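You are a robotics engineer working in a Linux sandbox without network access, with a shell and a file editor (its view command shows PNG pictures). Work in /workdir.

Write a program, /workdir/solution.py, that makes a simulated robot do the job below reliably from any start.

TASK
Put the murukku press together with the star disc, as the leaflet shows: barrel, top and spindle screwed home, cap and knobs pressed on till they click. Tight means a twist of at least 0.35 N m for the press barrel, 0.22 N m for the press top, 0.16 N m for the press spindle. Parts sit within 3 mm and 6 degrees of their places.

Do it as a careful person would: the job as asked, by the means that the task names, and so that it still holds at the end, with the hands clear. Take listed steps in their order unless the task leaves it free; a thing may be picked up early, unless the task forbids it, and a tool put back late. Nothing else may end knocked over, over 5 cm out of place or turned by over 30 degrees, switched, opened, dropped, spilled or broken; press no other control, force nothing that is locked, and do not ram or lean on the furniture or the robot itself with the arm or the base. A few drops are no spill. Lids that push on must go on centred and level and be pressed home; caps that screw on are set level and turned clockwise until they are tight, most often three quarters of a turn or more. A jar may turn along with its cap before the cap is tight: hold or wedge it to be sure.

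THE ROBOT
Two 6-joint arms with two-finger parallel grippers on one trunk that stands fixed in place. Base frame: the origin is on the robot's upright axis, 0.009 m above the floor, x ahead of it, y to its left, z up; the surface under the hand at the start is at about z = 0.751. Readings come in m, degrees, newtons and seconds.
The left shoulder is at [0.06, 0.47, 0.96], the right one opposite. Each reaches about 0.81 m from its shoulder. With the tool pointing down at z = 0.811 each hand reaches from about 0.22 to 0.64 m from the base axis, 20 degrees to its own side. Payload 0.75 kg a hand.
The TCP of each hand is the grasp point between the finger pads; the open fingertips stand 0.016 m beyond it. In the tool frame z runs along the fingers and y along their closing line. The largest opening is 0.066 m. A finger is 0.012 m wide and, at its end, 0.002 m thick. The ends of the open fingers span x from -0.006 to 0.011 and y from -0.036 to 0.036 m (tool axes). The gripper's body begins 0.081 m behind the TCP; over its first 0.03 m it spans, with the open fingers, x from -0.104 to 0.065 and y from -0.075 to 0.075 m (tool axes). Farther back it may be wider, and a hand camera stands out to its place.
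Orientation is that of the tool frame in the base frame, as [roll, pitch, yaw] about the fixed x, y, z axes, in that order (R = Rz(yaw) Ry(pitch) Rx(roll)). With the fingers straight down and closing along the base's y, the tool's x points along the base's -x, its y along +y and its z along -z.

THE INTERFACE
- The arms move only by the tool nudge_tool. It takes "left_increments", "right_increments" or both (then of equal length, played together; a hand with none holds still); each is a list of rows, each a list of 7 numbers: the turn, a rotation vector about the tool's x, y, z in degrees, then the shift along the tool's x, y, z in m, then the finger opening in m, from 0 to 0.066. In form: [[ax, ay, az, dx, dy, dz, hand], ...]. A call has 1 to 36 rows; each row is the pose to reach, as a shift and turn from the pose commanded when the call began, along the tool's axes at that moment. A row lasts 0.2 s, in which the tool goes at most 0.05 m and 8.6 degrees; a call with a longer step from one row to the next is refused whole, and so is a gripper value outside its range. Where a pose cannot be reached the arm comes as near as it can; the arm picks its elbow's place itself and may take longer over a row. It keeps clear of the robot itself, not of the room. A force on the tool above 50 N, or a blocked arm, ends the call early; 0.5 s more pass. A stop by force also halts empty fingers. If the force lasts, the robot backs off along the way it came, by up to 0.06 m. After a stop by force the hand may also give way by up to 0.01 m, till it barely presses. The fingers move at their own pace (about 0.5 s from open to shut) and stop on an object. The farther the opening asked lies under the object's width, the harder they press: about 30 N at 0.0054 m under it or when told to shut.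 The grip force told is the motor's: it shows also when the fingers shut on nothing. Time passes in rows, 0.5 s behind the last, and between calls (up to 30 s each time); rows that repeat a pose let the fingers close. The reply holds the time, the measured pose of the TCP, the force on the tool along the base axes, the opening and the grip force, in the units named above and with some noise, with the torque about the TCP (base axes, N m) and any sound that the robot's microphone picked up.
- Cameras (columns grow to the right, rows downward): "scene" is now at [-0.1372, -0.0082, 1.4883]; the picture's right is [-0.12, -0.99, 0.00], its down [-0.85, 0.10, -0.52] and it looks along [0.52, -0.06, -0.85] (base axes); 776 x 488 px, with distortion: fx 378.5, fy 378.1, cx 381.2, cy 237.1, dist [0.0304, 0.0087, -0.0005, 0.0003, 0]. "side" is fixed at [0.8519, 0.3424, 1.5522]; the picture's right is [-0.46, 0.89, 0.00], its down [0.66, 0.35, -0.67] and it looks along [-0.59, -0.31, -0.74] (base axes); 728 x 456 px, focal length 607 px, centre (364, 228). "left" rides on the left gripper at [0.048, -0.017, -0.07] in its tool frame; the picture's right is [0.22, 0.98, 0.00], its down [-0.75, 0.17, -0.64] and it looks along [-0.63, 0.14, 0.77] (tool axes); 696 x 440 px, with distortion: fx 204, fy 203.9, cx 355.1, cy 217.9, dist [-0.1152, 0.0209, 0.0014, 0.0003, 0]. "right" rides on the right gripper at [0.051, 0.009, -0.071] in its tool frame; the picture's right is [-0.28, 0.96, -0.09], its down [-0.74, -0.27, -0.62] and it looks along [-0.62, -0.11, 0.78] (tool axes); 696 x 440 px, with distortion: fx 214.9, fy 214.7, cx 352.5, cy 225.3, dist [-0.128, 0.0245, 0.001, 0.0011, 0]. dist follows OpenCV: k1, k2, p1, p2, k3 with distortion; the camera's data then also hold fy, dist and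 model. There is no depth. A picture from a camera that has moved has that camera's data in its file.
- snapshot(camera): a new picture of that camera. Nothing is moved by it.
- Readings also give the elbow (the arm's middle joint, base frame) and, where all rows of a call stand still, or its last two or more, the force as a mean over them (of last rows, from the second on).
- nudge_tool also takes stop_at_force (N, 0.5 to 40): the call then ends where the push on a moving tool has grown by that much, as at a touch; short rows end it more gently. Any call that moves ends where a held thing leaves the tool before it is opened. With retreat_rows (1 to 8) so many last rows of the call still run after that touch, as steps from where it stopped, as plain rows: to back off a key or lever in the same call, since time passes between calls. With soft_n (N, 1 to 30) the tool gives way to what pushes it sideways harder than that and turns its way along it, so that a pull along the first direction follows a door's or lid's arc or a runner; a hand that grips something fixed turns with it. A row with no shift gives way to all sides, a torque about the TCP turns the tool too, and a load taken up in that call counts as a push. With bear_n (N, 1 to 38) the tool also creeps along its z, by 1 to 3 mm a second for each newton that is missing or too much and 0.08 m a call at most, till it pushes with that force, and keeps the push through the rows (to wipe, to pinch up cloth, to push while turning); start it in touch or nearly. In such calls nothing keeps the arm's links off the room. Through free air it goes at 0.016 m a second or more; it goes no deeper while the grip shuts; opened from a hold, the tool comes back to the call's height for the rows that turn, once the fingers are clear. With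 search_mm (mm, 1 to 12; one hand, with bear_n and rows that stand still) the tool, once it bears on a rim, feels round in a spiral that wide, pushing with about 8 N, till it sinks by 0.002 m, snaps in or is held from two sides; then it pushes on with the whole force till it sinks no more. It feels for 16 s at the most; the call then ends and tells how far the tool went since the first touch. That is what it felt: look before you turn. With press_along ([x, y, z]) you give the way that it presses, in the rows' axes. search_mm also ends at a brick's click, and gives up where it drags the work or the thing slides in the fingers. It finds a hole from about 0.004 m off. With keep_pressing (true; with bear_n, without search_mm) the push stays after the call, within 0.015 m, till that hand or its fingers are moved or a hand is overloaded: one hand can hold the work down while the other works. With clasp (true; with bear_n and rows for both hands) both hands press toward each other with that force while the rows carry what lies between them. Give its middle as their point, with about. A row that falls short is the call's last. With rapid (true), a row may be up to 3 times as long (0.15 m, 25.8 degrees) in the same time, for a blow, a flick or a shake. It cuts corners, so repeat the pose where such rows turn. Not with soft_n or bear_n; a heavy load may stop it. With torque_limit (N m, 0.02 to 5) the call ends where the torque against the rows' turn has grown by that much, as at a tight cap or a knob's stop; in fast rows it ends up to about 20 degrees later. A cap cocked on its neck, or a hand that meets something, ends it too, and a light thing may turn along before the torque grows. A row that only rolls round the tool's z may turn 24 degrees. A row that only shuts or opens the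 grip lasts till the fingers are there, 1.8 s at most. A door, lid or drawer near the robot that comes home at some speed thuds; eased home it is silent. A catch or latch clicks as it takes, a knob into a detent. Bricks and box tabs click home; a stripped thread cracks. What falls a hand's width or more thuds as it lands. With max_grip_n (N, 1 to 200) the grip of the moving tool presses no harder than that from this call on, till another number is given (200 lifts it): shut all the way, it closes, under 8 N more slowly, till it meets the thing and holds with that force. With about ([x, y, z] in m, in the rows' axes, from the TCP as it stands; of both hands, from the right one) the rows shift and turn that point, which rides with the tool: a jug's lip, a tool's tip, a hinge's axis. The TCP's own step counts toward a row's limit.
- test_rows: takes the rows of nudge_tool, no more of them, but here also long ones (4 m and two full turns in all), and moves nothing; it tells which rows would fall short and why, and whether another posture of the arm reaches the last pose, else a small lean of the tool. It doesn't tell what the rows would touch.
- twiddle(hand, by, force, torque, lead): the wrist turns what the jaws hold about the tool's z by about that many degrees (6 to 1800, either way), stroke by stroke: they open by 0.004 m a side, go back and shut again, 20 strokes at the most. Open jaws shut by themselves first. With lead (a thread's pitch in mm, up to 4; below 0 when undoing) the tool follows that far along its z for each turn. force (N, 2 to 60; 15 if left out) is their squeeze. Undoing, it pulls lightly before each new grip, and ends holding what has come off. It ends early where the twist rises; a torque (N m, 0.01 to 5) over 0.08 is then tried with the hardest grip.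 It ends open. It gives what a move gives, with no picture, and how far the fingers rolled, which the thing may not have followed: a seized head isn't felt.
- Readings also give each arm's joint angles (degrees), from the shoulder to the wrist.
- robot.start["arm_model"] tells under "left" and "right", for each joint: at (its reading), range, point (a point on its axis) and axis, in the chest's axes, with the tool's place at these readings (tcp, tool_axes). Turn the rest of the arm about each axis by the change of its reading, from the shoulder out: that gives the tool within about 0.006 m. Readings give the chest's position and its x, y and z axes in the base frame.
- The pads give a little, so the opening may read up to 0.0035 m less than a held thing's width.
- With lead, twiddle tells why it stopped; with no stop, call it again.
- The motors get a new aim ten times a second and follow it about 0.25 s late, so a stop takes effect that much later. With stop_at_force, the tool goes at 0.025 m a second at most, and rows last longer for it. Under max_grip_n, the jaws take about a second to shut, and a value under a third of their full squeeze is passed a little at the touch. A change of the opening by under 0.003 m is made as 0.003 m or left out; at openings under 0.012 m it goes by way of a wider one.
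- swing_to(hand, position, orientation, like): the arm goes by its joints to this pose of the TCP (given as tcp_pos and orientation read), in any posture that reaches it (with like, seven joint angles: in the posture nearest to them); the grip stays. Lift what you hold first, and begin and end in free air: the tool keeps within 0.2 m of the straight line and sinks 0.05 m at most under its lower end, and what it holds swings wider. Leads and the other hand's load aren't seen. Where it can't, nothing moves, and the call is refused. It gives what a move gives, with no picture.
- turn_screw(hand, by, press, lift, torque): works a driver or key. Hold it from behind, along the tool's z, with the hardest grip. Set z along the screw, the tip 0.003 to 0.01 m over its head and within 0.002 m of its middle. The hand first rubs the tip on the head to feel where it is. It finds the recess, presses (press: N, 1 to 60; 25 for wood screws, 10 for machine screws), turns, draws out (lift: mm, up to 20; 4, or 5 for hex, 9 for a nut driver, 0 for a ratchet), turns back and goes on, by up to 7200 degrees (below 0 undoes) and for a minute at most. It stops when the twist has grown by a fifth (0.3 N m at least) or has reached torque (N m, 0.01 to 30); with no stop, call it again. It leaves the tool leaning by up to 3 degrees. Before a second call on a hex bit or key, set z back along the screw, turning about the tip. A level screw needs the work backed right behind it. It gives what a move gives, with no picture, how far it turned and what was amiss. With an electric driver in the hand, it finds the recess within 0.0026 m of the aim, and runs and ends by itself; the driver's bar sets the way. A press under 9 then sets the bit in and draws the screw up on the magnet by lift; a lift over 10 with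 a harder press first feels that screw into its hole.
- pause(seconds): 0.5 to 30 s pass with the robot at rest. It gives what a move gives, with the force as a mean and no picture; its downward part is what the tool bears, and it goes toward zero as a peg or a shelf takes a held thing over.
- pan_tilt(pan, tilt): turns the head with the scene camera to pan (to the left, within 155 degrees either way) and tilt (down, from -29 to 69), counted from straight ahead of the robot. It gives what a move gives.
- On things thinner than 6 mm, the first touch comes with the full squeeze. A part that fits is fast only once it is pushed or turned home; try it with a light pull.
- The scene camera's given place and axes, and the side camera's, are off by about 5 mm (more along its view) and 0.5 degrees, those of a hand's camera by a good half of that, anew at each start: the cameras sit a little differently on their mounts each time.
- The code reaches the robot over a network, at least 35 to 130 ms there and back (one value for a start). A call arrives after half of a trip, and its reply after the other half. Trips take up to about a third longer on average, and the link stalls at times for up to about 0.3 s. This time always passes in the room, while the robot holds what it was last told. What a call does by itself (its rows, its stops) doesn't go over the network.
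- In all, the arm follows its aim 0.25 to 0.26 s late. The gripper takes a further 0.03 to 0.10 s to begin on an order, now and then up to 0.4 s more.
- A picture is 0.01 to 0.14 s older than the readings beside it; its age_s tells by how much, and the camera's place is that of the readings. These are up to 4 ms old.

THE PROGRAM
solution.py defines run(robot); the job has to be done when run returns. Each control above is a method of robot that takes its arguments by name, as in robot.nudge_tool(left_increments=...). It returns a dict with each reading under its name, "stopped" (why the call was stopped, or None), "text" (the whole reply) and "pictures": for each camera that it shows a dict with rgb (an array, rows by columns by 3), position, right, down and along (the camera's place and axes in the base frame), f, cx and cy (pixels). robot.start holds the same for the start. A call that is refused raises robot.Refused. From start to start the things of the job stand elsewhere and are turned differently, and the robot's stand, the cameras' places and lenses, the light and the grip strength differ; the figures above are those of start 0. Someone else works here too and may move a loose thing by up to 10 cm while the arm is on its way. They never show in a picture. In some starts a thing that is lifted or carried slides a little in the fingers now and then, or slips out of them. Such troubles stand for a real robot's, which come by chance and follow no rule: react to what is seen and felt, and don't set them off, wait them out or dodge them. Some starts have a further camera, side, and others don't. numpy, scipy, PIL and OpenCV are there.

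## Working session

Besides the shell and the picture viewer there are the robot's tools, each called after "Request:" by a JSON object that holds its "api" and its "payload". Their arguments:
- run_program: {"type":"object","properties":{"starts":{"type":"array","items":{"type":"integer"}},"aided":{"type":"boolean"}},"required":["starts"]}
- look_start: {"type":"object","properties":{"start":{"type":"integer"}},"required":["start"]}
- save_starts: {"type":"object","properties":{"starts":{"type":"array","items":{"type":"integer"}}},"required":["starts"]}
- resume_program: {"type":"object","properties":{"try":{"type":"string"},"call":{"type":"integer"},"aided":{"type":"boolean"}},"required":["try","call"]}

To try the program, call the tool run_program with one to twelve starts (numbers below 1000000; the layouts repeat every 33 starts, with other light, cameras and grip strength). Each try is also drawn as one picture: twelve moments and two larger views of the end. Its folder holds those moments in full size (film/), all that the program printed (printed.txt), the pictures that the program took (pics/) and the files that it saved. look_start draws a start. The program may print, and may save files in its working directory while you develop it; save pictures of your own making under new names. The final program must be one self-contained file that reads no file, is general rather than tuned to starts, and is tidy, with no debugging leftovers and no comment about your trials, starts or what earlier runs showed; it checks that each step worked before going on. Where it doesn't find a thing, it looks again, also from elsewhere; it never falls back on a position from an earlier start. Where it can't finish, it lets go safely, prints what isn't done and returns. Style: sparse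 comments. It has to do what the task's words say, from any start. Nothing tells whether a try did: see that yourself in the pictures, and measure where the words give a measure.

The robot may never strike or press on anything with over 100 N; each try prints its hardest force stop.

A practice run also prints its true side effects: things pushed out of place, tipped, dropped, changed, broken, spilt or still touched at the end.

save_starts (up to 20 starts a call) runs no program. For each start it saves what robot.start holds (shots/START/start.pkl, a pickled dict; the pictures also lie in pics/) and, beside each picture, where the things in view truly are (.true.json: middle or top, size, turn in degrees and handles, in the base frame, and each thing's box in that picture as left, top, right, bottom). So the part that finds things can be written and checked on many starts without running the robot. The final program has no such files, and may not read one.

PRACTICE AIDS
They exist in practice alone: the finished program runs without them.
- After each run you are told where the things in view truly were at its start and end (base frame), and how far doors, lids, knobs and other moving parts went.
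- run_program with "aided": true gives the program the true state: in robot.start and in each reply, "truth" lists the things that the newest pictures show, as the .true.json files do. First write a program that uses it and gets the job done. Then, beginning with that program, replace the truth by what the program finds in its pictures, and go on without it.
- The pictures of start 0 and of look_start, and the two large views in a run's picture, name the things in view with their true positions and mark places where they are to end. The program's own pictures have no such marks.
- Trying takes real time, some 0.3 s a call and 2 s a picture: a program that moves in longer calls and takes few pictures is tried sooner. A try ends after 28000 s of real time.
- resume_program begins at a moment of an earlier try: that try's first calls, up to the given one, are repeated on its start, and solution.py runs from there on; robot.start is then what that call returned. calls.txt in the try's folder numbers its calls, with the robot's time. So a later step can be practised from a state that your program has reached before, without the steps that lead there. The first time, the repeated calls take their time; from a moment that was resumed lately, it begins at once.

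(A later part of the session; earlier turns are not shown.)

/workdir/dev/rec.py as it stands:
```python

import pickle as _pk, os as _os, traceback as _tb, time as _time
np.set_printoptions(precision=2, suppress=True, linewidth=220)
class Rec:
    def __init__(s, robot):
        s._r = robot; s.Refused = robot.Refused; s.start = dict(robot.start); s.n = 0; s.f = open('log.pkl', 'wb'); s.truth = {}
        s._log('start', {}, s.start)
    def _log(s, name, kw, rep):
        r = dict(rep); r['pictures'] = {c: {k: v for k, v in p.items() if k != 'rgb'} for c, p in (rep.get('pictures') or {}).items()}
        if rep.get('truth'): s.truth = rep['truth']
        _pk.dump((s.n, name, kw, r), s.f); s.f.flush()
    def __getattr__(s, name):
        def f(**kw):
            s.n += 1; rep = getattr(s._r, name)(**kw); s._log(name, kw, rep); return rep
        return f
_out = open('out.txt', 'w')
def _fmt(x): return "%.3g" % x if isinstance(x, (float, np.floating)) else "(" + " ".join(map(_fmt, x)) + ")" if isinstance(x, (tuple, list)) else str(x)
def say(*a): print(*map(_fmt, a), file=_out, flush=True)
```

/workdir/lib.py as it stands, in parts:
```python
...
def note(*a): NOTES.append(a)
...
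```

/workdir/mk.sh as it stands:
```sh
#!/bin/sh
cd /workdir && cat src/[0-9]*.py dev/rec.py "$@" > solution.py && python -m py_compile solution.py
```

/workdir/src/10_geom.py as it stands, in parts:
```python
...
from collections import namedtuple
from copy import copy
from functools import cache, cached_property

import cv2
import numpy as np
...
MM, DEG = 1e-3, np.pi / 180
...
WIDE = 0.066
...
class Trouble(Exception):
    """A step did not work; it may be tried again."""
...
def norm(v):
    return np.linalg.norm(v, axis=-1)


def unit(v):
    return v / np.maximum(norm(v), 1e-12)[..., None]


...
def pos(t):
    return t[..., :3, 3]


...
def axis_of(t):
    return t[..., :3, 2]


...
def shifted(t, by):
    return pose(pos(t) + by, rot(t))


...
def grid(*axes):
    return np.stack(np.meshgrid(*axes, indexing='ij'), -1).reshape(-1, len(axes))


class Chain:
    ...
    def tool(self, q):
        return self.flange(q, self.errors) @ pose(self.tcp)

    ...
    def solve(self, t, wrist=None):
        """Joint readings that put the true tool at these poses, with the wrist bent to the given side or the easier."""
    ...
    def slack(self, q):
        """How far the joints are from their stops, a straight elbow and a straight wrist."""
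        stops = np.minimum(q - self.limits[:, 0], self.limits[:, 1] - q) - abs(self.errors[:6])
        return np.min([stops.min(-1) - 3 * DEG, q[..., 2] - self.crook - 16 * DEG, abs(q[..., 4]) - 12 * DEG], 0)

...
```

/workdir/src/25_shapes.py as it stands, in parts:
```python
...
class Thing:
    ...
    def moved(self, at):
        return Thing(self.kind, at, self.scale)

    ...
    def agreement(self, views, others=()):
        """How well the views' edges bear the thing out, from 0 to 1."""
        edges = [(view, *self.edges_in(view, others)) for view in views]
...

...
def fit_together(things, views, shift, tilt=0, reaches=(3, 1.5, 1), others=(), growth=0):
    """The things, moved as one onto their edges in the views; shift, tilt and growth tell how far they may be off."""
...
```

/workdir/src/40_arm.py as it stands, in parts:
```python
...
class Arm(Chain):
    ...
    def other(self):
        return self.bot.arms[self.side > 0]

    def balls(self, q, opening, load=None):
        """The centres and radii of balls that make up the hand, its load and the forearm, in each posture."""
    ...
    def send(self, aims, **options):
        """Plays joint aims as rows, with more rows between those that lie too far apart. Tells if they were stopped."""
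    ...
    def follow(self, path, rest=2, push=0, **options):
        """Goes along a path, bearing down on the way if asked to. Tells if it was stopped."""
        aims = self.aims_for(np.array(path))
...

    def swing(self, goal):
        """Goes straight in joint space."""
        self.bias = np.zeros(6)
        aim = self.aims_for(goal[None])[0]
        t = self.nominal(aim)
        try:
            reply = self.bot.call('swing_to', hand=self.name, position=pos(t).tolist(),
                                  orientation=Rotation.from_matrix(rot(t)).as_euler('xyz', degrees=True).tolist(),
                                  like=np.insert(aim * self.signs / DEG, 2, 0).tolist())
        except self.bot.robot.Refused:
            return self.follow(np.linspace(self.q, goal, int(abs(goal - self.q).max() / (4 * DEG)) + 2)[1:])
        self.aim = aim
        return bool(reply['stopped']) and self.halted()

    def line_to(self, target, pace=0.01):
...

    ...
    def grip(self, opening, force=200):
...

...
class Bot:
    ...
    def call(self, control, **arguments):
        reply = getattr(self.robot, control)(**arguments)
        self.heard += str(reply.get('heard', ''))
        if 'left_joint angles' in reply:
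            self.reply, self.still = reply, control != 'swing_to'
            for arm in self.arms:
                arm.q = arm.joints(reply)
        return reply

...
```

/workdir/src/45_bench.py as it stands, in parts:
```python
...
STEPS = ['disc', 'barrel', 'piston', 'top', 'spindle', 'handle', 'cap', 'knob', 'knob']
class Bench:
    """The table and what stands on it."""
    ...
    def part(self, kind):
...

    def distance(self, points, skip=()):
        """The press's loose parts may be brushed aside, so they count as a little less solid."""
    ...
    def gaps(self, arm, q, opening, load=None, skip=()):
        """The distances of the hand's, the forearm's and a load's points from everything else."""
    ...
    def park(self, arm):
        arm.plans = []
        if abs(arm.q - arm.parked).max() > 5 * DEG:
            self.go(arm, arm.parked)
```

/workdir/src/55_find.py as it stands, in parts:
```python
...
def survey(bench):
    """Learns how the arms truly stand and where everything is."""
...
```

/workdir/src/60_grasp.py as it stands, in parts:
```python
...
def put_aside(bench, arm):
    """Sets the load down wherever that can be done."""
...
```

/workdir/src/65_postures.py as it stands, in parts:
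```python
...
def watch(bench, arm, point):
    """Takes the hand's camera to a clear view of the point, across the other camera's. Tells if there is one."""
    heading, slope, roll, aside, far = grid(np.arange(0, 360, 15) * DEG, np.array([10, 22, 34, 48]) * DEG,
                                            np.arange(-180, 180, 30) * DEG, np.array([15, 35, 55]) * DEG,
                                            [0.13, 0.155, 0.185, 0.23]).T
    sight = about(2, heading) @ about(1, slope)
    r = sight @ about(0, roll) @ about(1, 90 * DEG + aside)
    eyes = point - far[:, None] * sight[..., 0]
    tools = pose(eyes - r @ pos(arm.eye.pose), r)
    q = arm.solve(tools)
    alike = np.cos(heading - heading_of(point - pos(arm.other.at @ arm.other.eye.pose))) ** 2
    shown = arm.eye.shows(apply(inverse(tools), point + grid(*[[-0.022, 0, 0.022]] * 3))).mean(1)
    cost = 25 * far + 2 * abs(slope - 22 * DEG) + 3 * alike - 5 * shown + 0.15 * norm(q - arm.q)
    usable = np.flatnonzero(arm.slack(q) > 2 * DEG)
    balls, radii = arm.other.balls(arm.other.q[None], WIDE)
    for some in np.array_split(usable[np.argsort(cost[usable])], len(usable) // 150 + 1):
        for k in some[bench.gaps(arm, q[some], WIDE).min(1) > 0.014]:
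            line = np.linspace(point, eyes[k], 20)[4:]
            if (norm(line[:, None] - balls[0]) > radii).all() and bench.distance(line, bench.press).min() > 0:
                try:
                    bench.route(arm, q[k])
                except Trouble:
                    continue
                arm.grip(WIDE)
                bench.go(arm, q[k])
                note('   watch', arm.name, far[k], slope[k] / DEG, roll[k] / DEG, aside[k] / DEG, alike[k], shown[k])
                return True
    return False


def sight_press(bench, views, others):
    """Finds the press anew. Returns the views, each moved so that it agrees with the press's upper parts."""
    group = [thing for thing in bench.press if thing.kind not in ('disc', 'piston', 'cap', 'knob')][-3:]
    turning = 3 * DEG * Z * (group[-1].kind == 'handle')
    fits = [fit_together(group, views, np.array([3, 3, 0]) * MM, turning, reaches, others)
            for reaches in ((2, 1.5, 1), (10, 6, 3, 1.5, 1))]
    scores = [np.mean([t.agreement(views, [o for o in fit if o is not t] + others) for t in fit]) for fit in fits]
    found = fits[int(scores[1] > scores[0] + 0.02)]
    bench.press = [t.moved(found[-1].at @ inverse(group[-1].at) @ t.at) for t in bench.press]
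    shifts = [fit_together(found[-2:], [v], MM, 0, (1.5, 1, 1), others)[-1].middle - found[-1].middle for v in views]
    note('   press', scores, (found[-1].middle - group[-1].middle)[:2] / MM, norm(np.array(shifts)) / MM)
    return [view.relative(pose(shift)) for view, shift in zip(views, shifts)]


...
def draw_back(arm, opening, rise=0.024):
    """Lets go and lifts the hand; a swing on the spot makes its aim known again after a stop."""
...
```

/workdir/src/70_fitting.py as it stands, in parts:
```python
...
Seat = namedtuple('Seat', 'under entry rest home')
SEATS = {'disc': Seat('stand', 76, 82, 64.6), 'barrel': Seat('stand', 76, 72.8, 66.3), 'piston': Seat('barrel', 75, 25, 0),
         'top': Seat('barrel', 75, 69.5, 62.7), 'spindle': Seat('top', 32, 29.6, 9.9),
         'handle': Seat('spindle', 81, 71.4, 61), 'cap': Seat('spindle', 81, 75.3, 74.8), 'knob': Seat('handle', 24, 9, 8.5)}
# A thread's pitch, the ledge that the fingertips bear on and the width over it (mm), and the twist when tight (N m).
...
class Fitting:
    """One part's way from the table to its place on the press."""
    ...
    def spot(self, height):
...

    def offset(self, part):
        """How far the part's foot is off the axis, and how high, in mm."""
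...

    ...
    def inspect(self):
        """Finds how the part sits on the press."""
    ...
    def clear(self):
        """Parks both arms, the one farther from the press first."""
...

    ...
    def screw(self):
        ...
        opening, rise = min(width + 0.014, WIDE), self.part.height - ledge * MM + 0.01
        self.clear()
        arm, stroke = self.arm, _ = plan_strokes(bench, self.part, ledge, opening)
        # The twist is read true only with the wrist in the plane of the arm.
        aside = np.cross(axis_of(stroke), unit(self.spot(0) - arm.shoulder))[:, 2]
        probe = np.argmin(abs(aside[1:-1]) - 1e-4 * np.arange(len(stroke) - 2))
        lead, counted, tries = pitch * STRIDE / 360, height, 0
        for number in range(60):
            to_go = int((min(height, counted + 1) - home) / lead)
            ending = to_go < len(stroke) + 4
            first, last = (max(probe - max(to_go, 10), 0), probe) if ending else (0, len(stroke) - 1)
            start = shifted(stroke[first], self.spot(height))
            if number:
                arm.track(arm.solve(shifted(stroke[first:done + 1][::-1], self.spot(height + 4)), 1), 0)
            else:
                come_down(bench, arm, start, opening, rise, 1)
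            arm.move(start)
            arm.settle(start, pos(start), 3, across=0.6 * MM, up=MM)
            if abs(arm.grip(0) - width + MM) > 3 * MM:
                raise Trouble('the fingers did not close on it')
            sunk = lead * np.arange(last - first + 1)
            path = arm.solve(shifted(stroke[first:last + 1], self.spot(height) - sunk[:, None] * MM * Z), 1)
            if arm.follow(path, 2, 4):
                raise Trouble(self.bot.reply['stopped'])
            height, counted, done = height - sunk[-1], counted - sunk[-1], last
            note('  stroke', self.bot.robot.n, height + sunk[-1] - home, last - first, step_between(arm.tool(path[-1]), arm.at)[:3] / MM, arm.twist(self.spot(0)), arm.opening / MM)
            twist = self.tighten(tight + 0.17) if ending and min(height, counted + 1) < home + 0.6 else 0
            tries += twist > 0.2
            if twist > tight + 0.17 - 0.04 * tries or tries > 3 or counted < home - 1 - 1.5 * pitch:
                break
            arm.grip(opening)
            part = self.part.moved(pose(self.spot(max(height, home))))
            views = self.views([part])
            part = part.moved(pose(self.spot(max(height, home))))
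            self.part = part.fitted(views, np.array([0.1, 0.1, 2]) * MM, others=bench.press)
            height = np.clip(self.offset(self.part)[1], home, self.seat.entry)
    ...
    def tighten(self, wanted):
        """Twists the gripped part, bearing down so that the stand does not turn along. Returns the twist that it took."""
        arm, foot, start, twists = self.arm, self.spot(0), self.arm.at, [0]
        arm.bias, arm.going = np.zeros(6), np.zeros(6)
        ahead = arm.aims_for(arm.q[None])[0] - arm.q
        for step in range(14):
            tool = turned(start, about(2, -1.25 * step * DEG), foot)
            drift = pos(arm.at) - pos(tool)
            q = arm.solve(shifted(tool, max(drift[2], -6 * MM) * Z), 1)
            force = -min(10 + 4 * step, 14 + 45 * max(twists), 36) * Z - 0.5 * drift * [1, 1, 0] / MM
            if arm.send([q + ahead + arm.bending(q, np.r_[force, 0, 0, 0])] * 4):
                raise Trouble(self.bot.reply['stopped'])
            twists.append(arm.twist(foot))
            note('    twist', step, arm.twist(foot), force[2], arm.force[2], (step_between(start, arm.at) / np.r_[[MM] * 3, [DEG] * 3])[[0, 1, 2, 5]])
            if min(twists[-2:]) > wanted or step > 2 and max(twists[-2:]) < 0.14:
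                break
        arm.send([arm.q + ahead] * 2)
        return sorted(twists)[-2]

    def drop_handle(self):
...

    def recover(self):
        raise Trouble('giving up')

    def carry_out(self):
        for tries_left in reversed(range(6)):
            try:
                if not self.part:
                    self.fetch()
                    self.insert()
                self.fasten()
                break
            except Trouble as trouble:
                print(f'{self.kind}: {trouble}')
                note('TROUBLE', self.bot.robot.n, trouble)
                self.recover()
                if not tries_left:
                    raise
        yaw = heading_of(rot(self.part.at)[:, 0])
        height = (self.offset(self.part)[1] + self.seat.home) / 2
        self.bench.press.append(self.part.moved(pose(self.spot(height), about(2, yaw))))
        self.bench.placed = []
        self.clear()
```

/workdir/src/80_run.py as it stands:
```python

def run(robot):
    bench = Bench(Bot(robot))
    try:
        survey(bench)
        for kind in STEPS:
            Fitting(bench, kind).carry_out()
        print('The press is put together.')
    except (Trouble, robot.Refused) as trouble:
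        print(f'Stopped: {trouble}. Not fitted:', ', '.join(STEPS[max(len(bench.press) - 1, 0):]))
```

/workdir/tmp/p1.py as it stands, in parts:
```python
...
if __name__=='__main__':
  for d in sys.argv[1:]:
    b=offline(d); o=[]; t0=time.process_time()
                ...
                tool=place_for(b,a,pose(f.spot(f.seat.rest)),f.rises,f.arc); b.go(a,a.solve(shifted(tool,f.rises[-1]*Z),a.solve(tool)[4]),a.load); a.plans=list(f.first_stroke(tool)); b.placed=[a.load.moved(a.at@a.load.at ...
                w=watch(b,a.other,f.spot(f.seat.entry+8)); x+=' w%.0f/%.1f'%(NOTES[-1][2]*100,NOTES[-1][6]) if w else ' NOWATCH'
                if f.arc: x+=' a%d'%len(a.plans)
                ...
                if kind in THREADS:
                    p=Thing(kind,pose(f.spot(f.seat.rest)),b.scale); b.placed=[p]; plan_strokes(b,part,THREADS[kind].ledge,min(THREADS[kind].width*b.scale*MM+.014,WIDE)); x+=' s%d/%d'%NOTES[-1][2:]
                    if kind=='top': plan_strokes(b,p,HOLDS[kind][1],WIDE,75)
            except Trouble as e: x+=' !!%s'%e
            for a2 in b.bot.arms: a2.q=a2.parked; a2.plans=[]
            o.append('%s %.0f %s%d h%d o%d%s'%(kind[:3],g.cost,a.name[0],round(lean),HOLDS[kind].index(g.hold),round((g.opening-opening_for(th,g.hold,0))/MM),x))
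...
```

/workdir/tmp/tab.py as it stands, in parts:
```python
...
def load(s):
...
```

```bash
cd /workdir && sed -i 's/plan_strokes(b,part,/plan_strokes(b,p,/; /HOLDS\[kind\]\[1\],WIDE,75/d; s/^  for d in sys.argv\[1:\]:/  for d in sys.argv[1:]:\n    np.random.seed(int(d))/' tmp/p1.py && (./py tmp/p1.py 3 6 4 > tmp/o1.txt 2>&1 & ./py tmp/p1.py 5 12 17 > tmp/o2.txt 2>&1; wait; cat tmp/o1.txt tmp/o2.txt | sed 's/np.float64//g; s/np.int64//g; s/array//g; s/\(\.[0-9][0-9][0-9]\)[0-9]*/\1/g; s/  */ /g' | cut -c1-420)
```

```text
route right [ -7.25 -22.13 108.44 0. 93.69 -7.25] [ 25.9 27.21 121.15 -62.04 -52. 130.16] ((-0.000), 0.0, 0.0, (38), 54, (74), 230, ([ 0.55, -0.31, 0.89]), ([0.21, 0.02]))
route right [ -7.25 -22.13 108.44 0. 93.69 -7.25] [ 25.9 27.21 121.15 -62.04 -52. 130.16] ((-0.000), 0.0, 0.0, (38), 54, (74), 230, ([ 0.55, -0.31, 0.89]), ([0.21, 0.02]))
route right [ 25.9 27.21 121.15 -62.04 -52. 130.16] [ -7.25 -22.13 108.44 0. 93.69 -7.25] ((-0.000), 0.0, 0.0, (15), 54, (74), 230, ([ 0.55, -0.31, 0.89]), ([0.02, 0.21]))
route left [-22.56 28.77 91.92 10.93 61.3 -77.98] [-56.56 47.04 96.33 -1.58 -59.79 3. ] ((-0.011), 0.06, 0.22, (8), 63, (277), 326, ([0.53, 0.32, 0.89]), ([0. , 0.02]))
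route right [ -7.25 -22.13 108.44 0. 93.69 -7.25] [ 27.91 20.76 116.15 110.55 45.72 -36.17] ((-0.002), 0.0, 0.0, (36), 42, (2), 230, ([ 0.42, -0.11, 0.99]), ([0.21, 0.01]))
route right [ -7.25 -22.13 108.44 0. 93.69 -7.25] [ 27.91 20.76 116.15 110.55 45.72 -36.17] ((-0.002), 0.0, 0.0, (36), 42, (2), 230, ([ 0.42, -0.11, 0.99]), ([0.21, 0.01]))
route right [ 27.91 20.76 116.15 110.55 45.72 -36.17] [ -7.25 -22.13 108.44 0. 93.69 -7.25] ((-0.002), 0.0, 0.0, (5), 42, (2), 230, ([ 0.42, -0.11, 0.99]), ([0.02, 0.21]))
route right [ -7.25 -22.13 108.44 0. 93.69 -7.25] [ 44.26 23.64 132.39 -5.66 -58.04 159.23] ((-0.007), 0.0, 0.0, (57), 61, (73), 230, ([ 0.4 , -0.09, 0.89]), ([0.21, 0.02]))
route right [ -7.25 -22.13 108.44 0. 93.69 -7.25] [ 44.26 23.64 132.39 -5.66 -58.04 159.23] ((-0.007), 0.0, 0.0, (57), 61, (73), 230, ([ 0.4 , -0.09, 0.89]), ([0.21, 0.02]))
route right [ 44.26 23.64 132.39 -5.66 -58.04 159.23] [ -7.25 -22.13 108.44 0. 93.69 -7.25] ((-0.007), 0.0, 0.0, (3), 61, (73), 230, ([ 0.4 , -0.09, 0.89]), ([0.02, 0.21]))
route left [ 7.02 -22.15 108.47 0. 93.68 7.02] [-68.27 33.79 84.61 -74.7 -36.17 -61.26] ((-0.019), 0.0, 0.13, (57), 65, (1), 230, ([ 0.41, -0.1 , 1.02]), ([0.22, 0.02]))
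route left [ 7.02 -22.15 108.47 0. 93.68 7.02] [ -67.05 31.16 78.72 -104.21 -31.73 -34.8 ] ((-0.016), 0.0, 0.06, (47), 59, (1), 230, ([ 0.41, -0.09, 1.04]), ([0.22, 0.02]))
route left [ 7.02 -22.15 108.47 0. 93.68 7.02] [-76.36 44.69 67.11 96.85 64.16 69.56] ((-0.022), 0.06, 0.0, (45), 48, (19), 230, ([ 0.42, -0.09, 1.01]), ([0.22, 0.02]))
route left [ 7.02 -22.15 108.47 0. 93.68 7.02] [-75.62 41.29 68.84 -92.1 -56.11 -48.86] ((-0.003), 0.0, 0.3, (81), 83, (73), 230, ([ 0.4 , -0.08, 1.04]), ([0.22, 0.02]))
route left [ 7.02 -22.15 108.47 0. 93.68 7.02] [-75.62 41.29 68.84 -92.1 -56.11 -48.86] ((-0.003), 0.0, 0.3, (81), 83, (73), 230, ([ 0.4 , -0.08, 1.04]), ([0.22, 0.02]))
route left [-75.62 41.29 68.84 -92.1 -56.11 -48.86] [ 7.02 -22.15 108.47 0. 93.68 7.02] ((-0.003), 0.3, 0.0, (1), 83, (73), 230, ([ 0.4 , -0.08, 1.04]), ([0.02, 0.22]))
3 40s dis 2 l20 h0 o14 w16/0.0 | bar 2 l100 h0 o14 w16/0.0 s337/0 | pis 1 l30 h0 o14 w13/0.0 | top 0 l30 h0 o14 w13/0.0 s337/0 | spindle NONE[inf>shift inf] | han 4 r30 h0 o5 w13/0.0 | cap 1 r20 h0 o14 w13/0.0 | kno 1 r40 h0 o14 w16/0.0 | kno 1 r50 h0 o14[inf>shift 2] w13/0.0
route right [ -7.25 -22.13 108.43 0. 93.71 -7.25] [ 41.92 31.85 111.5 124.78 35.38 -17.36] ((-0.014), 0.0, 0.0, (39), 47, (3), 230, ([ 0.43, -0.05, 0.95]), ([0.22, 0.02]))
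route right [ -7.25 -22.13 108.43 0. 93.71 -7.25] [ 33.18 41.32 96.47 97.92 51.88 -35.83] ((-9.567e-05), 0.0, 0.0, (33), 38, (35), 230, ([ 0.45, -0.07, 0.94]), ([0.22, 0.02]))
route right [ -7.25 -22.13 108.43 0. 93.71 -7.25] [ 33.18 41.32 96.47 97.92 51.88 -35.83] ((-5.249e-05), 0.0, 0.0, (33), 38, (35), 230, ([ 0.45, -0.07, 0.94]), ([0.22, 0.02]))
route right [ 33.18 41.32 96.47 97.92 51.88 -35.83] [ -7.25 -22.13 108.43 0. 93.71 -7.25] ((-5.249e-05), 0.0, 0.0, (4), 38, (35), 230, ([ 0.45, -0.07, 0.94]), ([0.02, 0.22]))
route right [ -7.25 -22.13 108.43 0. 93.71 -7.25] [ 37.94 53.64 58.76 37.79 74.03 -50.47] ((-0.001), 0.13, 0.0, (42), 44, (145), 230, ([ 0.53, -0.09, 0.89]), ([0.22, 0.02]))
route right [ -7.25 -22.13 108.43 0. 93.71 -7.25] [ 37.94 53.64 58.76 37.79 74.03 -50.47] ((-0.001), 0.13, 0.0, (42), 44, (145), 230, ([ 0.53, -0.09, 0.89]), ([0.22, 0.02]))
route right [ 37.94 53.64 58.76 37.79 74.03 -50.47] [ -7.25 -22.13 108.43 0. 93.71 -7.25] ((-0.001), 0.0, 0.13, (1), 44, (145), 230, ([ 0.53, -0.09, 0.89]), ([0.02, 0.22]))
route right [ -7.25 -22.13 108.43 0. 93.71 -7.25] [ 56.95 32.87 116. 4.66 -51.43 151.87] ((-0.005), 0.0, 0.0, (54), 59, (73), 230, ([ 0.4 , -0.01, 0.88]), ([0.22, 0.01]))
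route right [ -7.25 -22.13 108.43 0. 93.71 -7.25] [ 56.95 32.87 116. 4.66 -51.43 151.87] ((-0.005), 0.0, 0.0, (54), 59, (73), 230, ([ 0.4 , -0.01, 0.88]), ([0.22, 0.01]))
route right [ 56.95 32.87 116. 4.66 -51.43 151.87] [ -7.25 -22.13 108.43 0. 93.71 -7.25] ((-0.005), 0.0, 0.0, (4), 59, (73), 230, ([ 0.4 , -0.01, 0.88]), ([0.02, 0.22]))
route left [ 7.02 -22.15 108.43 0. 93.72 7.02] [ -61.35 24.11 125.96 -26.92 -53.58 -136.36] ((-0.025), 0.0, 0.0, (48), 55, (220), 230, ([0.36, 0.1 , 0.99]), ([0.22, 0.02]))
route left [ 7.02 -22.15 108.43 0. 93.72 7.02] [ -73.31 25.41 119.91 -58.48 -60.53 -120.32] ((-0.041), 0.0, 0.0, (47), 57, (222), 230, ([0.33, 0.05, 0.99]), ([0.22, 0.02]))
route left [ 7.02 -22.15 108.43 0. 93.72 7.02] [ -49.64 22.82 128.77 6.26 -52.19 -152.68] ((-0.005), 0.0, 0.0, (56), 59, (3), 230, ([0.4 , 0.07, 0.91]), ([0.22, 0.02]))
route left [ 7.02 -22.15 108.43 0. 93.72 7.02] [ -49.64 22.82 128.77 6.26 -52.19 -152.68] ((-0.006), 0.0, 0.0, (54), 59, (2), 230, ([0.4 , 0.07, 0.9 ]), ([0.22, 0.02]))
route left [ -49.64 22.82 128.77 6.26 -52.19 -152.68] [ 7.02 -22.15 108.43 0. 93.72 7.02] ((-0.006), 0.0, 0.0, (4), 59, (2), 230, ([0.4 , 0.07, 0.9 ]), ([0.02, 0.22]))
route left [ 7.02 -22.15 108.43 0. 93.72 7.02] [-55.57 30.32 65.23 31.46 81.91 -12.76] ((-0.003), 0.0, 0.0, (24), 26, (136), 230, ([0.42, 0.07, 1.03]), ([0.22, 0.02]))
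route left [-55.57 30.32 65.23 31.46 81.91 -12.76] [ 7.02 -22.15 108.43 0. 93.72 7.02] ((-0.003), 0.0, 0.0, (1), 26, (136), 230, ([0.42, 0.07, 1.03]), ([0.02, 0.22]))
6 26s dis 1 l10 h0 o14 w16/0.2 | bar 0 l40 h0 o14 w16/0.0 s330/0 | pis 0 l20 h0 o14 w13/0.0 | top 0 l20 h0 o14 w13/0.0 s330/0 | spi 1 r40 h0 o14 w13/0.2 a11 s142/18 | han 1 r30 h0 o14 w13/0.1 | cap 1 l20 h0 o14 w13/0.1 | kno 2 r100 h0 o14 w13/0.1 | kno 3 r90 h0 o9 w13/0.0
route left [ 6.94 -22.12 108.43 0. 93.7 6.94] [ -37.05 58.28 57.17 -103.6 52.58 -64.64] ((-0.002), 0.06, 0.0, (48), 50, (1), 230, ([ 0.48, -0.08, 0.93]), ([0.22, 0.02]))
route left [ 6.94 -22.12 108.43 0. 93.7 6.94] [ -37.05 58.28 57.17 -103.6 52.58 -64.64] ((-0.003), 0.06, 0.0, (48), 50, (1), 230, ([ 0.47, -0.08, 0.93]), ([0.22, 0.02]))
route left [ -37.05 58.28 57.17 -103.6 52.58 -64.64] [ 6.94 -22.12 108.43 0. 93.7 6.94] ((-0.003), 0.0, 0.06, (1), 50, (1), 230, ([ 0.47, -0.08, 0.93]), ([0.02, 0.22]))
route left [ 6.94 -22.12 108.43 0. 93.7 6.94] [ -38.88 63.1 49.17 -102.13 50.36 -68.22] ((-0.005), 0.06, 0.0, (46), 50, (1), 230, ([ 0.48, -0.08, 0.94]), ([0.22, 0.01]))
route left [ 6.94 -22.12 108.43 0. 93.7 6.94] [ -38.88 63.1 49.17 -102.13 50.36 -68.22] ((-0.005), 0.06, 0.0, (46), 50, (1), 230, ([ 0.48, -0.08, 0.94]), ([0.22, 0.01]))
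route left [ -38.88 63.1 49.17 -102.13 50.36 -68.22] [ 6.94 -22.12 108.43 0. 93.7 6.94] ((-0.006), 0.0, 0.06, (2), 50, (1), 230, ([ 0.48, -0.09, 0.93]), ([0.02, 0.22]))
route left [ 6.94 -22.12 108.43 0. 93.7 6.94] [ -60.82 50.03 70.47 -53.52 -31.72 -111.02] ((-0.020), 0.0, 0.0, (42), 47, (220), 230, ([ 0.45, -0.06, 1.01]), ([0.22, 0.02]))
route left [ 6.94 -22.12 108.43 0. 93.7 6.94] [ -53.77 47.36 75.95 -7.64 -25.01 -149.25] ((-0.005), 0.0, 0.0, (56), 58, (0), 230, ([ 0.48, -0.13, 0.9 ]), ([0.22, 0.02]))
route left [ 6.94 -22.12 108.43 0. 93.7 6.94] [ -53.77 47.36 75.95 -7.64 -25.01 -149.25] ((-0.005), 0.0, 0.0, (56), 58, (0), 230, ([ 0.48, -0.13, 0.9 ]), ([0.22, 0.02]))
route left [ -53.77 47.36 75.95 -7.64 -25.01 -149.25] [ 6.94 -22.12 108.43 0. 93.7 6.94] ((-0.005), 0.0, 0.0, (1), 58, (0), 230, ([ 0.48, -0.13, 0.9 ]), ([0.02, 0.22]))
route left [ 6.94 -22.12 108.43 0. 93.7 6.94] [ -43.25 48.39 66.44 -127.23 35.54 8.84] ((-0.006), 0.0, 0.0, (45), 48, (1), 230, ([ 0.5 , -0.1 , 0.97]), ([0.22, 0.02]))
route left [ 6.94 -22.12 108.43 0. 93.7 6.94] [ -43.25 48.39 66.44 -127.23 35.54 8.84] ((-0.006), 0.0, 0.0, (45), 48, (1), 230, ([ 0.5 , -0.1 , 0.97]), ([0.22, 0.02]))
route left [ -43.25 48.39 66.44 -127.23 35.54 8.84] [ 6.94 -22.12 108.43 0. 93.7 6.94] ((-0.008), 0.0, 0.0, (2), 48, (1), 230, ([ 0.5 , -0.1 , 0.97]), ([0.02, 0.22]))
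route left [ 6.94 -22.12 108.43 0. 93.7 6.94] [-43.36 44.87 62.84 -96.15 27.87 -23.91] ((-1.748e-05), 0.0, 0.0, (36), 38, (1), 230, ([ 0.49, -0.1 , 0.97]), ([0.22, 0.02]))
route left [ 6.94 -22.12 108.43 0. 93.7 6.94] [-43.36 44.87 62.84 -96.15 27.87 -23.91] ((-1.748e-05), 0.0, 0.0, (36), 38, (1), 230, ([ 0.49, -0.1 , 0.97]), ([0.22, 0.02]))
route left [-43.36 44.87 62.84 -96.15 27.87 -23.91] [ 6.94 -22.12 108.43 0. 93.7 6.94] ((-1.748e-05), 0.0, 0.0, (1), 38, (1), 230, ([ 0.49, -0.1 , 0.97]), ([0.02, 0.22]))
4 25s dis 2 r20 h0 o14 w18/0.0 | bar 2 l60 h0 o14 w16/0.1 s337/0 | pis 1 r30 h0 o14 w16/0.0 | top 1 r30 h0 o14 w13/0.0 s337/0 | spi 1 r40 h0 o14 w13/0.1 a11 s150/12 | han 1 r20 h0 o14 w13/0.0 | cap 1 r20 h0 o14 w13/0.0 | kno 0 r40 h0 o14 w18/0.4 | kno 2 r70 h0 o14 w16/0.1
route left [-35.1 32.92 86.44 24.18 59.41 9.72] [-58.09 47.46 87.25 1.76 -45.17 2.96] ((-0.009), 0.0, 0.22, (6), 45, (229), 326, ([0.55, 0.16, 0.86]), ([0. , 0.02]))
route right [ 23.22 24.38 112.13 101.57 50.45 -34.56] [ -7.32 -22.1 108.43 0. 93.67 -7.32] ((-0.001), 0.0, 0.22, (1), 69, (34), 230, ([ 0.46, -0.13, 0.97]), ([0.02, 0.21]))
route right [ -7.32 -22.1 108.43 0. 93.67 -7.32] [ 26.99 28.64 123.19 132.04 61.48 -4.11] ((-0.006), 0.0, 0.0, (46), 50, (73), 230, ([ 0.41, -0.12, 0.91]), ([0.21, 0.02]))
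route right [ -7.32 -22.1 108.43 0. 93.67 -7.32] [ 26.99 28.64 123.19 132.04 61.48 -4.11] ((-0.006), 0.0, 0.0, (46), 50, (73), 230, ([ 0.41, -0.12, 0.91]), ([0.21, 0.02]))
route right [ 26.99 28.64 123.19 132.04 61.48 -4.11] [ -7.32 -22.1 108.43 0. 93.67 -7.32] ((-0.006), 0.0, 0.0, (3), 50, (73), 230, ([ 0.41, -0.12, 0.91]), ([0.02, 0.21]))
route left [ 6.95 -22.14 108.43 0. 93.71 6.95] [ -50.2 30.38 98.66 -137.86 33.93 0.17] ((-0.010), 0.0, 0.0, (47), 51, (1), 230, ([ 0.42, -0.04, 0.98]), ([0.21, 0.01]))
route left [ 6.95 -22.14 108.43 0. 93.71 6.95] [ -50.2 30.38 98.66 -137.86 33.93 0.17] ((-0.010), 0.0, 0.0, (47), 51, (1), 230, ([ 0.42, -0.04, 0.98]), ([0.21, 0.01]))
route left [ -50.2 30.38 98.66 -137.86 33.93 0.17] [ 6.95 -22.14 108.43 0. 93.71 6.95] ((-0.010), 0.0, 0.0, (3), 51, (1), 230, ([ 0.42, -0.04, 0.98]), ([0.01, 0.21]))
route left [ 6.95 -22.14 108.43 0. 93.71 6.95] [ -46.28 30.45 93.13 -112.29 32.11 6.37] ((-0.003), 0.0, 0.0, (41), 43, (1), 230, ([ 0.43, -0.04, 0.95]), ([0.21, 0.02]))
route left [ 6.95 -22.14 108.43 0. 93.71 6.95] [ -46.28 30.45 93.13 -112.29 32.11 6.37] ((-0.003), 0.0, 0.0, (41), 43, (1), 230, ([ 0.43, -0.04, 0.95]), ([0.21, 0.02]))
route left [ -46.28 30.45 93.13 -112.29 32.11 6.37] [ 6.95 -22.14 108.43 0. 93.71 6.95] ((-0.003), 0.0, 0.0, (1), 43, (1), 230, ([ 0.43, -0.04, 0.95]), ([0.02, 0.21]))
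5 21s dis 3 r30 h0 o14 w16/0.1 | bar 3 l90 h0 o14 w16/0.1 s330/0 | pis 1 l40 h0 o14 w13/0.1 | top 1 l40 h0 o14 w13/0.1 s330/0 | spi 2 r100 h0 o14 w18/0.4 a11 s157/12 | han 2 r20 h0 o14 w13/0.0 | cap 1 r20 h0 o14 w13/0.0 | kno 1 r50 h0 o14 w16/0.0 | kno 2 r50 h0 o14 w16/0.0
route right [ -7.28 -22.13 108.38 0. 93.75 -7.28] [ 66.35 32.19 111.29 55.84 -42.87 63.65] ((-0.003), 0.0, 0.06, (54), 59, (2), 230, ([0.39, 0.01, 0.92]), ([0.21, 0.02]))
route right [ -7.28 -22.13 108.38 0. 93.75 -7.28] [ 66.35 32.19 111.29 55.84 -42.87 63.65] ((-0.003), 0.0, 0.06, (54), 59, (2), 230, ([0.39, 0.01, 0.92]), ([0.21, 0.02]))
route left [ 7. -22.16 108.43 0. 93.73 7. ] [ -61.23 23.19 124.76 -23.47 -53.57 -139.47] ((-0.016), 0.0, 0.0, (48), 55, (221), 230, ([0.36, 0.1 , 0.99]), ([0.22, 0.01]))
route left [ 7. -22.16 108.43 0. 93.73 7. ] [-78.97 39.96 100.64 112.55 78.39 5.46] ((-0.047), 0.0, 0.0, (37), 43, (190), 230, ([0.33, 0.07, 1.02]), ([0.22, 0.02]))
route left [ 7. -22.16 108.43 0. 93.73 7. ] [-80.33 49.64 79.4 99.62 87.62 18.98] ((-0.072), 0.0, 0.06, (31), 47, (212), 230, ([0.31, 0.06, 1.05]), ([0.22, 0.02]))
route left [ 7. -22.16 108.43 0. 93.73 7. ] [ -63.35 19.36 129.18 -25.79 -54.64 -138.62] ((-0.007), 0.0, 0.0, (49), 55, (221), 230, ([0.33, 0.11, 0.99]), ([0.22, 0.02]))
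route left [ 7. -22.16 108.43 0. 93.73 7. ] [ -63.35 19.36 129.18 -25.79 -54.64 -138.62] ((-0.007), 0.0, 0.0, (49), 55, (221), 230, ([0.33, 0.11, 0.99]), ([0.22, 0.02]))
route left [ -63.35 19.36 129.18 -25.79 -54.64 -138.62] [ 7. -22.16 108.43 0. 93.73 7. ] ((-0.007), 0.0, 0.0, (5), 55, (221), 230, ([0.33, 0.11, 0.99]), ([0.02, 0.22]))
route left [ 7. -22.16 108.43 0. 93.73 7. ] [ -34.21 21.12 117.88 -125.54 56.34 26.4 ] ((-0.009), 0.0, 0.0, (43), 47, (1), 230, ([0.4 , 0.08, 0.98]), ([0.22, 0.02]))
route left [ 7. -22.16 108.43 0. 93.73 7. ] [ -34.21 21.12 117.88 -125.54 56.34 26.4 ] ((-0.009), 0.0, 0.0, (43), 47, (1), 230, ([0.4 , 0.08, 0.98]), ([0.22, 0.02]))
route left [ -34.21 21.12 117.88 -125.54 56.34 26.4 ] [ 7. -22.16 108.43 0. 93.73 7. ] ((-0.009), 0.0, 0.0, (2), 47, (1), 230, ([0.41, 0.08, 0.97]), ([0.02, 0.22]))
route left [ 7. -22.16 108.43 0. 93.73 7. ] [-69.44 26.55 94.46 -79.11 -54.34 -64.98] ((-0.025), 0.0, 0.13, (63), 69, (1), 230, ([ 0.43, -0.01, 1.02]), ([0.22, 0.02]))
route left [ 7. -22.16 108.43 0. 93.73 7. ] [ -59.03 20.24 111.13 -29.38 -38.63 -128.9 ] ((-0.019), 0.0, 0.06, (44), 56, (1), 230, ([0.43, 0.01, 1.04]), ([0.22, 0.01]))
route left [ 7. -22.16 108.43 0. 93.73 7. ] [-69.89 31.83 96.81 -63.69 -63.76 -76.96] ((-0.028), 0.22, 0.06, (88), 96, (1), 230, ([ 0.43, -0.01, 1.01]), ([0.22, 0.02]))
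route left [ 7. -22.16 108.43 0. 93.73 7. ] [-65.36 16.3 109.32 -60.07 -40.13 -77.01] ((-0.001), 0.0, 0.13, (65), 67, (0), 230, ([0.41, 0.02, 0.98]), ([0.22, 0.02]))
route left [ 7. -22.16 108.43 0. 93.73 7. ] [-65.36 16.3 109.32 -60.07 -40.13 -77.01] ((-0.001), 0.0, 0.13, (65), 67, (0), 230, ([0.41, 0.02, 0.98]), ([0.22, 0.02]))
route left [-65.36 16.3 109.32 -60.07 -40.13 -77.01] [ 7. -22.16 108.43 0. 93.73 7. ] ((-0.001), 0.13, 0.0, (1), 67, (0), 230, ([0.41, 0.02, 0.98]), ([0.02, 0.22]))
route left [ 7. -22.16 108.43 0. 93.73 7. ] [ -32.56 6.13 126.93 -110.79 44.77 10.89] ((-0.003), 0.0, 0.0, (39), 42, (1), 230, ([0.37, 0.12, 0.98]), ([0.22, 0.01]))
route left [ 7. -22.16 108.43 0. 93.73 7. ] [ -32.56 6.13 126.93 -110.79 44.77 10.89] ((-0.003), 0.0, 0.0, (39), 42, (1), 230, ([0.37, 0.12, 0.98]), ([0.22, 0.01]))
route left [ -32.56 6.13 126.93 -110.79 44.77 10.89] [ 7. -22.16 108.43 0. 93.73 7. ] ((-0.003), 0.0, 0.0, (2), 42, (1), 230, ([0.37, 0.12, 0.98]), ([0.01, 0.22]))
12 33s dis 1 l10 h0 o14 w16/0.0 | bar 1 l50 h0 o14 w16/0.1 s337/0 | pis 0 l20 h0 o14 w13/0.0 | top 0 l20 h0 o14 w16/0.0 s165/12 | spi 1 r50 h0 o14 w16/0.1 a11 s135/24 | han 2 r40 h0 o14 w13/0.0 | cap 2 r30 h0 o14 w13/0.0 | kno 1 r60 h0 o14 w16/0.0 | kno 4 r100 h0 o14 w13/0.0
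route left [-26.92 33.22 85.85 19.54 66.3 23.26] [-53.33 46.04 79.42 -36.19 -29.19 29.38] ((-0.010), 0.06, 0.13, (7), 60, (0), 326, ([0.53, 0.33, 0.89]), ([0. , 0.02]))
route right [ -7.3 -22.1 108.41 0. 93.69 -7.3 ] [ 25.21 34.43 108.24 127.85 55.86 -0.21] ((-0.003), 0.0, 0.0, (45), 48, (73), 230, ([ 0.47, -0.09, 0.91]), ([0.22, 0.02]))
route right [ -7.3 -22.1 108.41 0. 93.69 -7.3 ] [ 25.21 34.43 108.24 127.85 55.86 -0.21] ((-0.003), 0.0, 0.0, (45), 48, (73), 230, ([ 0.47, -0.09, 0.91]), ([0.22, 0.02]))
route right [ 25.21 34.43 108.24 127.85 55.86 -0.21] [ -7.3 -22.1 108.41 0. 93.69 -7.3 ] ((-0.003), 0.0, 0.0, (2), 48, (73), 230, ([ 0.47, -0.09, 0.91]), ([0.02, 0.22]))
17 12s dis 4 l40 h0 o14 w13/0.0 | bar 2 l80 h0 o14 w16/0.0 s150/29 | pis 1 l50 h0 o14 w13/0.0 | top 1 l40 h0 o14 w13/0.0 s135/29 | spi 8 r90 h1 o9 w18/0.3 a11 s105/29 | han 2 r30 h0 o14 w13/0.0 | cap 1 r30 h0 o14 w13/0.0 | kno 2 r70 h0 o14 w18/0.0 | kno 5 r100 h1 o14 w13/0.0
```

```bash
cd /workdir && cat > tmp/e.py <<'E'
from tmp.ed import *
fun('45','route','''
    def route(self, arm, goal, load=None, leeway=0.012):
        """Joint waypoints to the goal that keep clear of everything."""
        ends = np.array([arm.q, goal])
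        room, tips = self.gaps(arm, ends, arm.opening, load).min(1), pos(arm.tool(ends))

        def spare(a, b):
            path = np.linspace(a, b, int(abs(b - a).max() / (3 * DEG)) + 6)
            wanted = (room + 0.2 * norm(pos(arm.tool(path))[:, None] - tips)).min(1) - MM
            return min((self.gaps(arm, path, arm.opening, load).min(1) - np.minimum(wanted, 0.022)).min(), 0)

        def exits(q):
            t, found = arm.tool(q), [(0, 0, q)]
            inward = unit((arm.shoulder - pos(t)) * [1, 1, 0])
            steps = [rise * Z for rise in (0.06, 0.13, 0.22, 0.3)]
            steps += [far * way + rise * Z for way in (-axis_of(t), arm.side * Y, -X, inward)
                      for far, rise in ((0.07, 0.01), (0.14, 0.03), (0.1, 0.12))]
            for step in steps:
                vias = arm.solve(shifted(t, step + np.linspace(0, 0.2, 11)[:, None] * inward), q[4])
                for via in vias[vias[:, 2] > arm.crook + 16 * DEG][:1]:
                    via = via if arm.slack(via) > 0 and abs(via - q).max() < 1.5 else np.r_[via[:3], q[3:]]
                    found.append((norm(step), spare(q, via), via))
            return found

        best, way = spare(*ends), []
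        if best < 0:
            for first, last in sorted(product(*map(exits, ends)), key=lambda pair: pair[0][0] + pair[1][0]):
                if min(first[1], last[1]) > best + 0.5 * MM:
                    least = min(first[1], last[1], spare(first[2], last[2]))
                    if least > best:
                        best, way = least, [via for far, _, via in (first, last) if far]
        note('   route', best / MM) if best < -2 * MM and leeway > 0.01 else 0
        if best < -leeway:
            raise Trouble('there is no free way for the arm')
        return way + [goal]
''')
fun('45','go','''
    def go(self, arm, goal, load=None, **options):
        for via in self.route(arm, goal, load, **options):
            if arm.swing(via):
                raise Trouble(self.bot.reply['stopped'])
''')
sub('10','from functools import cache, cached_property\n','from functools import cache, cached_property\nfrom itertools import product\n')
sub('65',"""    balls, radii = arm.other.balls(arm.other.q[None], WIDE)
""","""    balls, radii = arm.other.balls(arm.other.q[None], WIDE)
    arm.grip(WIDE)
""")
sub('65',"""                    bench.route(arm, q[k])
                except Trouble:
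                    continue
                arm.grip(WIDE)
""","""                    bench.route(arm, q[k], leeway=2 * MM)
                except Trouble:
                    continue
""")
sub('65',"""    fits = [fit_together(group, views, np.array([3, 3, 0]) * MM, turning, reaches, others)
            for reaches in ((2, 1.5, 1), (10, 6, 3, 1.5, 1))]
    scores = [np.mean([t.agreement(views, [o for o in fit if o is not t] + others) for t in fit]) for fit in fits]
    found = fits[int(scores[1] > scores[0] + 0.02)]
""","""    fits, scores = [], []
    for step in sorted(grid(*[np.arange(-12, 13, 4) * MM] * 2, [0]), key=norm):
        guess = [t.moved(shifted(t.at, step)) for t in group]
        fit = fit_together(guess, views, np.array([3, 3, 0]) * MM, turning, (4 if fits else 2, 2, 1), others)
        fits.append(fit)
        scores.append(np.mean([t.agreement(views, [o for o in fit if o is not t] + others) for t in fit]))
        if max(scores) > 0.4 - 0.012 * min(len(fits), 13):
            break
    found = fits[np.argmax(scores)]
""")
sub('65',"note('   press', scores,","note('   press', scores[0], max(scores), len(scores),")
sub('70',"Seat('barrel', 75, 69.5, 62.7)","Seat('barrel', 75, 69.2, 63.3)")
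sub('70',"Seat('spindle', 81, 71.4, 61)","Seat('spindle', 81, 70.6, 61)")
sub('70',"""            to_go = int((min(height, counted + 1) - home) / lead)
            ending = to_go < len(stroke) + 4
            first, last = (max(probe - max(to_go, 10), 0), probe) if ending else (0, len(stroke) - 1)
""","""            to_go = int((min(height, counted + 1) - home) / lead)
            ending = to_go < probe + 8
            first, last = (max(probe - max(to_go, 10), 0), probe) if ending else (0, min(len(stroke) - 1, to_go))
""")
sub('70',"height - sunk[-1], counted - sunk[-1], last","height - sunk[-1], min(counted, height) - 0.7 * sunk[-1], last")
sub('70',"""            twist = self.tighten(tight + 0.17) if ending and min(height, counted + 1) < home + 0.6 else 0
""","""            due = min(height, counted + 1) < home - 0.3 or arm.twist(self.spot(0)) > 0.13
            twist = self.tighten(tight + 0.17) if ending and due else 0
""")
sub('70',"""        arm.send([arm.q + ahead] * 2)
""","""        arm.send([arm.q + ahead] * 2)
        self.bench.press = [t.moved(shifted(t.at, drift * [1, 1, 0])) for t in self.bench.press]
""")
fun('70','recover','''
    def recover(self):
        """Frees the hands and finds out where the part has got to."""
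        bench, arm = self.bench, self.arm
        if arm and arm.load and not arm.holding:
            self.part = arm.load.moved(arm.at @ arm.load.at)
            self.part = self.part if self.offset(self.part)[0] < 30 else None
        free_hands(bench)
        if self.part:
            bench.placed = [self.part]
            for arm in self.bot.arms:
                watch(bench, arm, self.spot(self.seat.entry))
            with suppress(Trouble):
                self.inspect()
            self.clear()
        if self.part and (self.part.tilt > 6 * DEG or self.offset(self.part)[0] > 3) and self.kind != 'disc':
            bench.loose.append(self.part)
            self.part = None
        bench.placed = [self.part] if self.part else []
''')
sub('70',"""                self.recover()
                if not tries_left:
                    raise
""","""                if not tries_left:
                    raise
                self.recover()
""")
open('src/65_postures.py','a').write('''

def free_hands(bench):
    """Lifts the hands off whatever they touch, sets a load down and parks them."""
    for arm in sorted(bench.bot.arms, key=lambda arm: arm.asked == 0):
        near = bench.gaps(arm, arm.q[None], arm.opening, arm.load).min() < 0.012
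        if arm.load and arm.holding:
            arm.follow(arm.line_to(shifted(arm.at, near * (0.015 + arm.load.height) * Z), 0.006))
            arm.swing(arm.q)
            bench.park(arm.other)
            put_aside(bench, arm)
        else:
            draw_back(arm, arm.opening + 0.01 * arm.holding, 0.04 * near)
    for arm in sorted(bench.bot.arms, key=lambda arm: -bench.distance(pos(arm.at)[None])[0]):
        bench.park(arm)
''')
sub('10','from copy import copy\n','from contextlib import suppress\nfrom copy import copy\n')
sub('45',"            self.go(arm, arm.parked)","            self.go(arm, arm.parked, leeway=0.03)")
open('src/80_run.py','w').write('''

def run(robot):
    bench = Bench(Bot(robot))
    try:
        survey(bench)
        for kind in STEPS:
            Fitting(bench, kind).carry_out()
        print('The press is put together.')
    except Trouble as trouble:
        print(f'Stopped: {trouble}. Not done:', ', '.join(STEPS[max(len(bench.press) - 1, 0):]))
        with suppress(Trouble):
            free_hands(bench)
''')
sub('40',"""        reply = getattr(self.robot, control)(**arguments)
""","""        try:
            reply = getattr(self.robot, control)(**arguments)
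        except self.robot.Refused as refusal:
            raise Trouble(str(refusal)) from refusal
""")
sub('40',"except self.bot.robot.Refused:","except Trouble:")
E
./py tmp/e.py; grep -n "Refused\|DBG" src/*.py; grep -n "def note" -A2 lib.py; sed -i "s/x+=' w%.0f\/%.1f'%(NOTES\[-1\]\[2\]\*100,NOTES\[-1\]\[6\]) if w/x+='' if w/; s/for a2 in b.bot.arms: a2.q=a2.parked; a2.plans=\[\]/x+=''.join(' R%d'%n[1] for n in NOTES if n[0]=='   route')\n            &/" tmp/p1.py; (./py tmp/p1.py 3 6 4 1 7 > tmp/o1.txt 2>&1 & ./py tmp/p1.py 5 12 17 11 15 > tmp/o2.txt 2>&1; wait; cat tmp/o1.txt tmp/o2.txt | sed 's/ h0 o14//g' | cut -c1-420)
```

```text
src/40_arm.py:165:        except self.robot.Refused as refusal:
44:def note(*a): NOTES.append(a)
45-def draw(im,proj,things,eye,col=(255,0,0),sp=.001):
46-    for t in things:
3 30s dis 2 l20 | bar 2 l100 s337/0 | pis 1 l30 | top 0 l30 s337/0 | spindle NONE[inf>shift inf] | han 4 r30 h0 o5 | cap 1 r20 | kno 1 r40 | kno 1 r50[inf>shift 2]
6 16s dis 1 l10 | bar 0 l40 s330/0 | pis 0 l20 | top 0 l20 s330/0 | spi 1 r40 a11 s150/24 | han 1 r30 | cap 1 l20 | kno 2 r100 | kno 3 r90 h0 o9
4 15s dis 2 r20 | bar 2 l60 s337/0 | pis 1 r30 | top 1 r30 s337/0 | spi 1 r40 a11 s150/12 | han 1 r20 | cap 1 r20 | kno 0 r40 | kno 2 r70
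1 23s dis 1 l10 | bar 0 l40 h0 o13 s337/0 | pis 0 l10 | top 0 l20 s337/0 | spi 0 r40 a11 s187/6 | han 3 r50 | cap 2 r30 h1 o14 | kno 1 r50 | kno 4 l-90
7 18s dis 2 l20 | bar 1 l60 s337/0 | pis 1 l30 | top 0 l30 s165/6 | spi 3 r100 a11 s150/24 | han 0 r20 | cap 1 r20 | kno 1 r50 | kno 1 r80
5 17s dis 3 r30 | bar 3 l90 s330/0 | pis 1 l40 | top 1 l40 s330/0 | spi 2 r100 a11 s157/12 | han 2 r20 | cap 1 r20 | kno 1 r50 | kno 2 r50
12 18s dis 1 l10 | bar 1 l50 s337/0 | pis 0 l20 | top 0 l20 s165/12 | spi 1 r50 a11 s135/24 | han 2 r40 | cap 2 r30 | kno 1 r60 | kno 4 r100
17 12s dis 4 l40 | bar 2 l80 s150/29 R-3 | pis 1 l50 | top 1 l40 s135/29 | spi 8 r90 h1 o9 a11 s105/29 | han 2 r30 | cap 1 r30 | kno 2 r70 | kno 5 r100 h1 o14
11 18s dis 1 l10 | bar 2 l90 h0 o12 s330/0 | pis 0 l10 | top 0 l20 s330/0 | spi 1 r50[inf>shift 2] a11 s330/0 | han 2 r50 | cap 1 r40 | kno 1 r60 | kno 1 r70
15 14s dis 2 r10 | bar 1 l50 s337/0 | pis 1 l50 | top 0 r30 s337/0 | spi 1 r40 h0 o9 a11 s337/0 | han 1 r20 | cap 1 r20 | kno 1 r50 | kno 1 r50
```

```bash
cd /workdir && echo 032 > tmp/from && ./mk.sh dev/main.py
```

```text
(no output)
```

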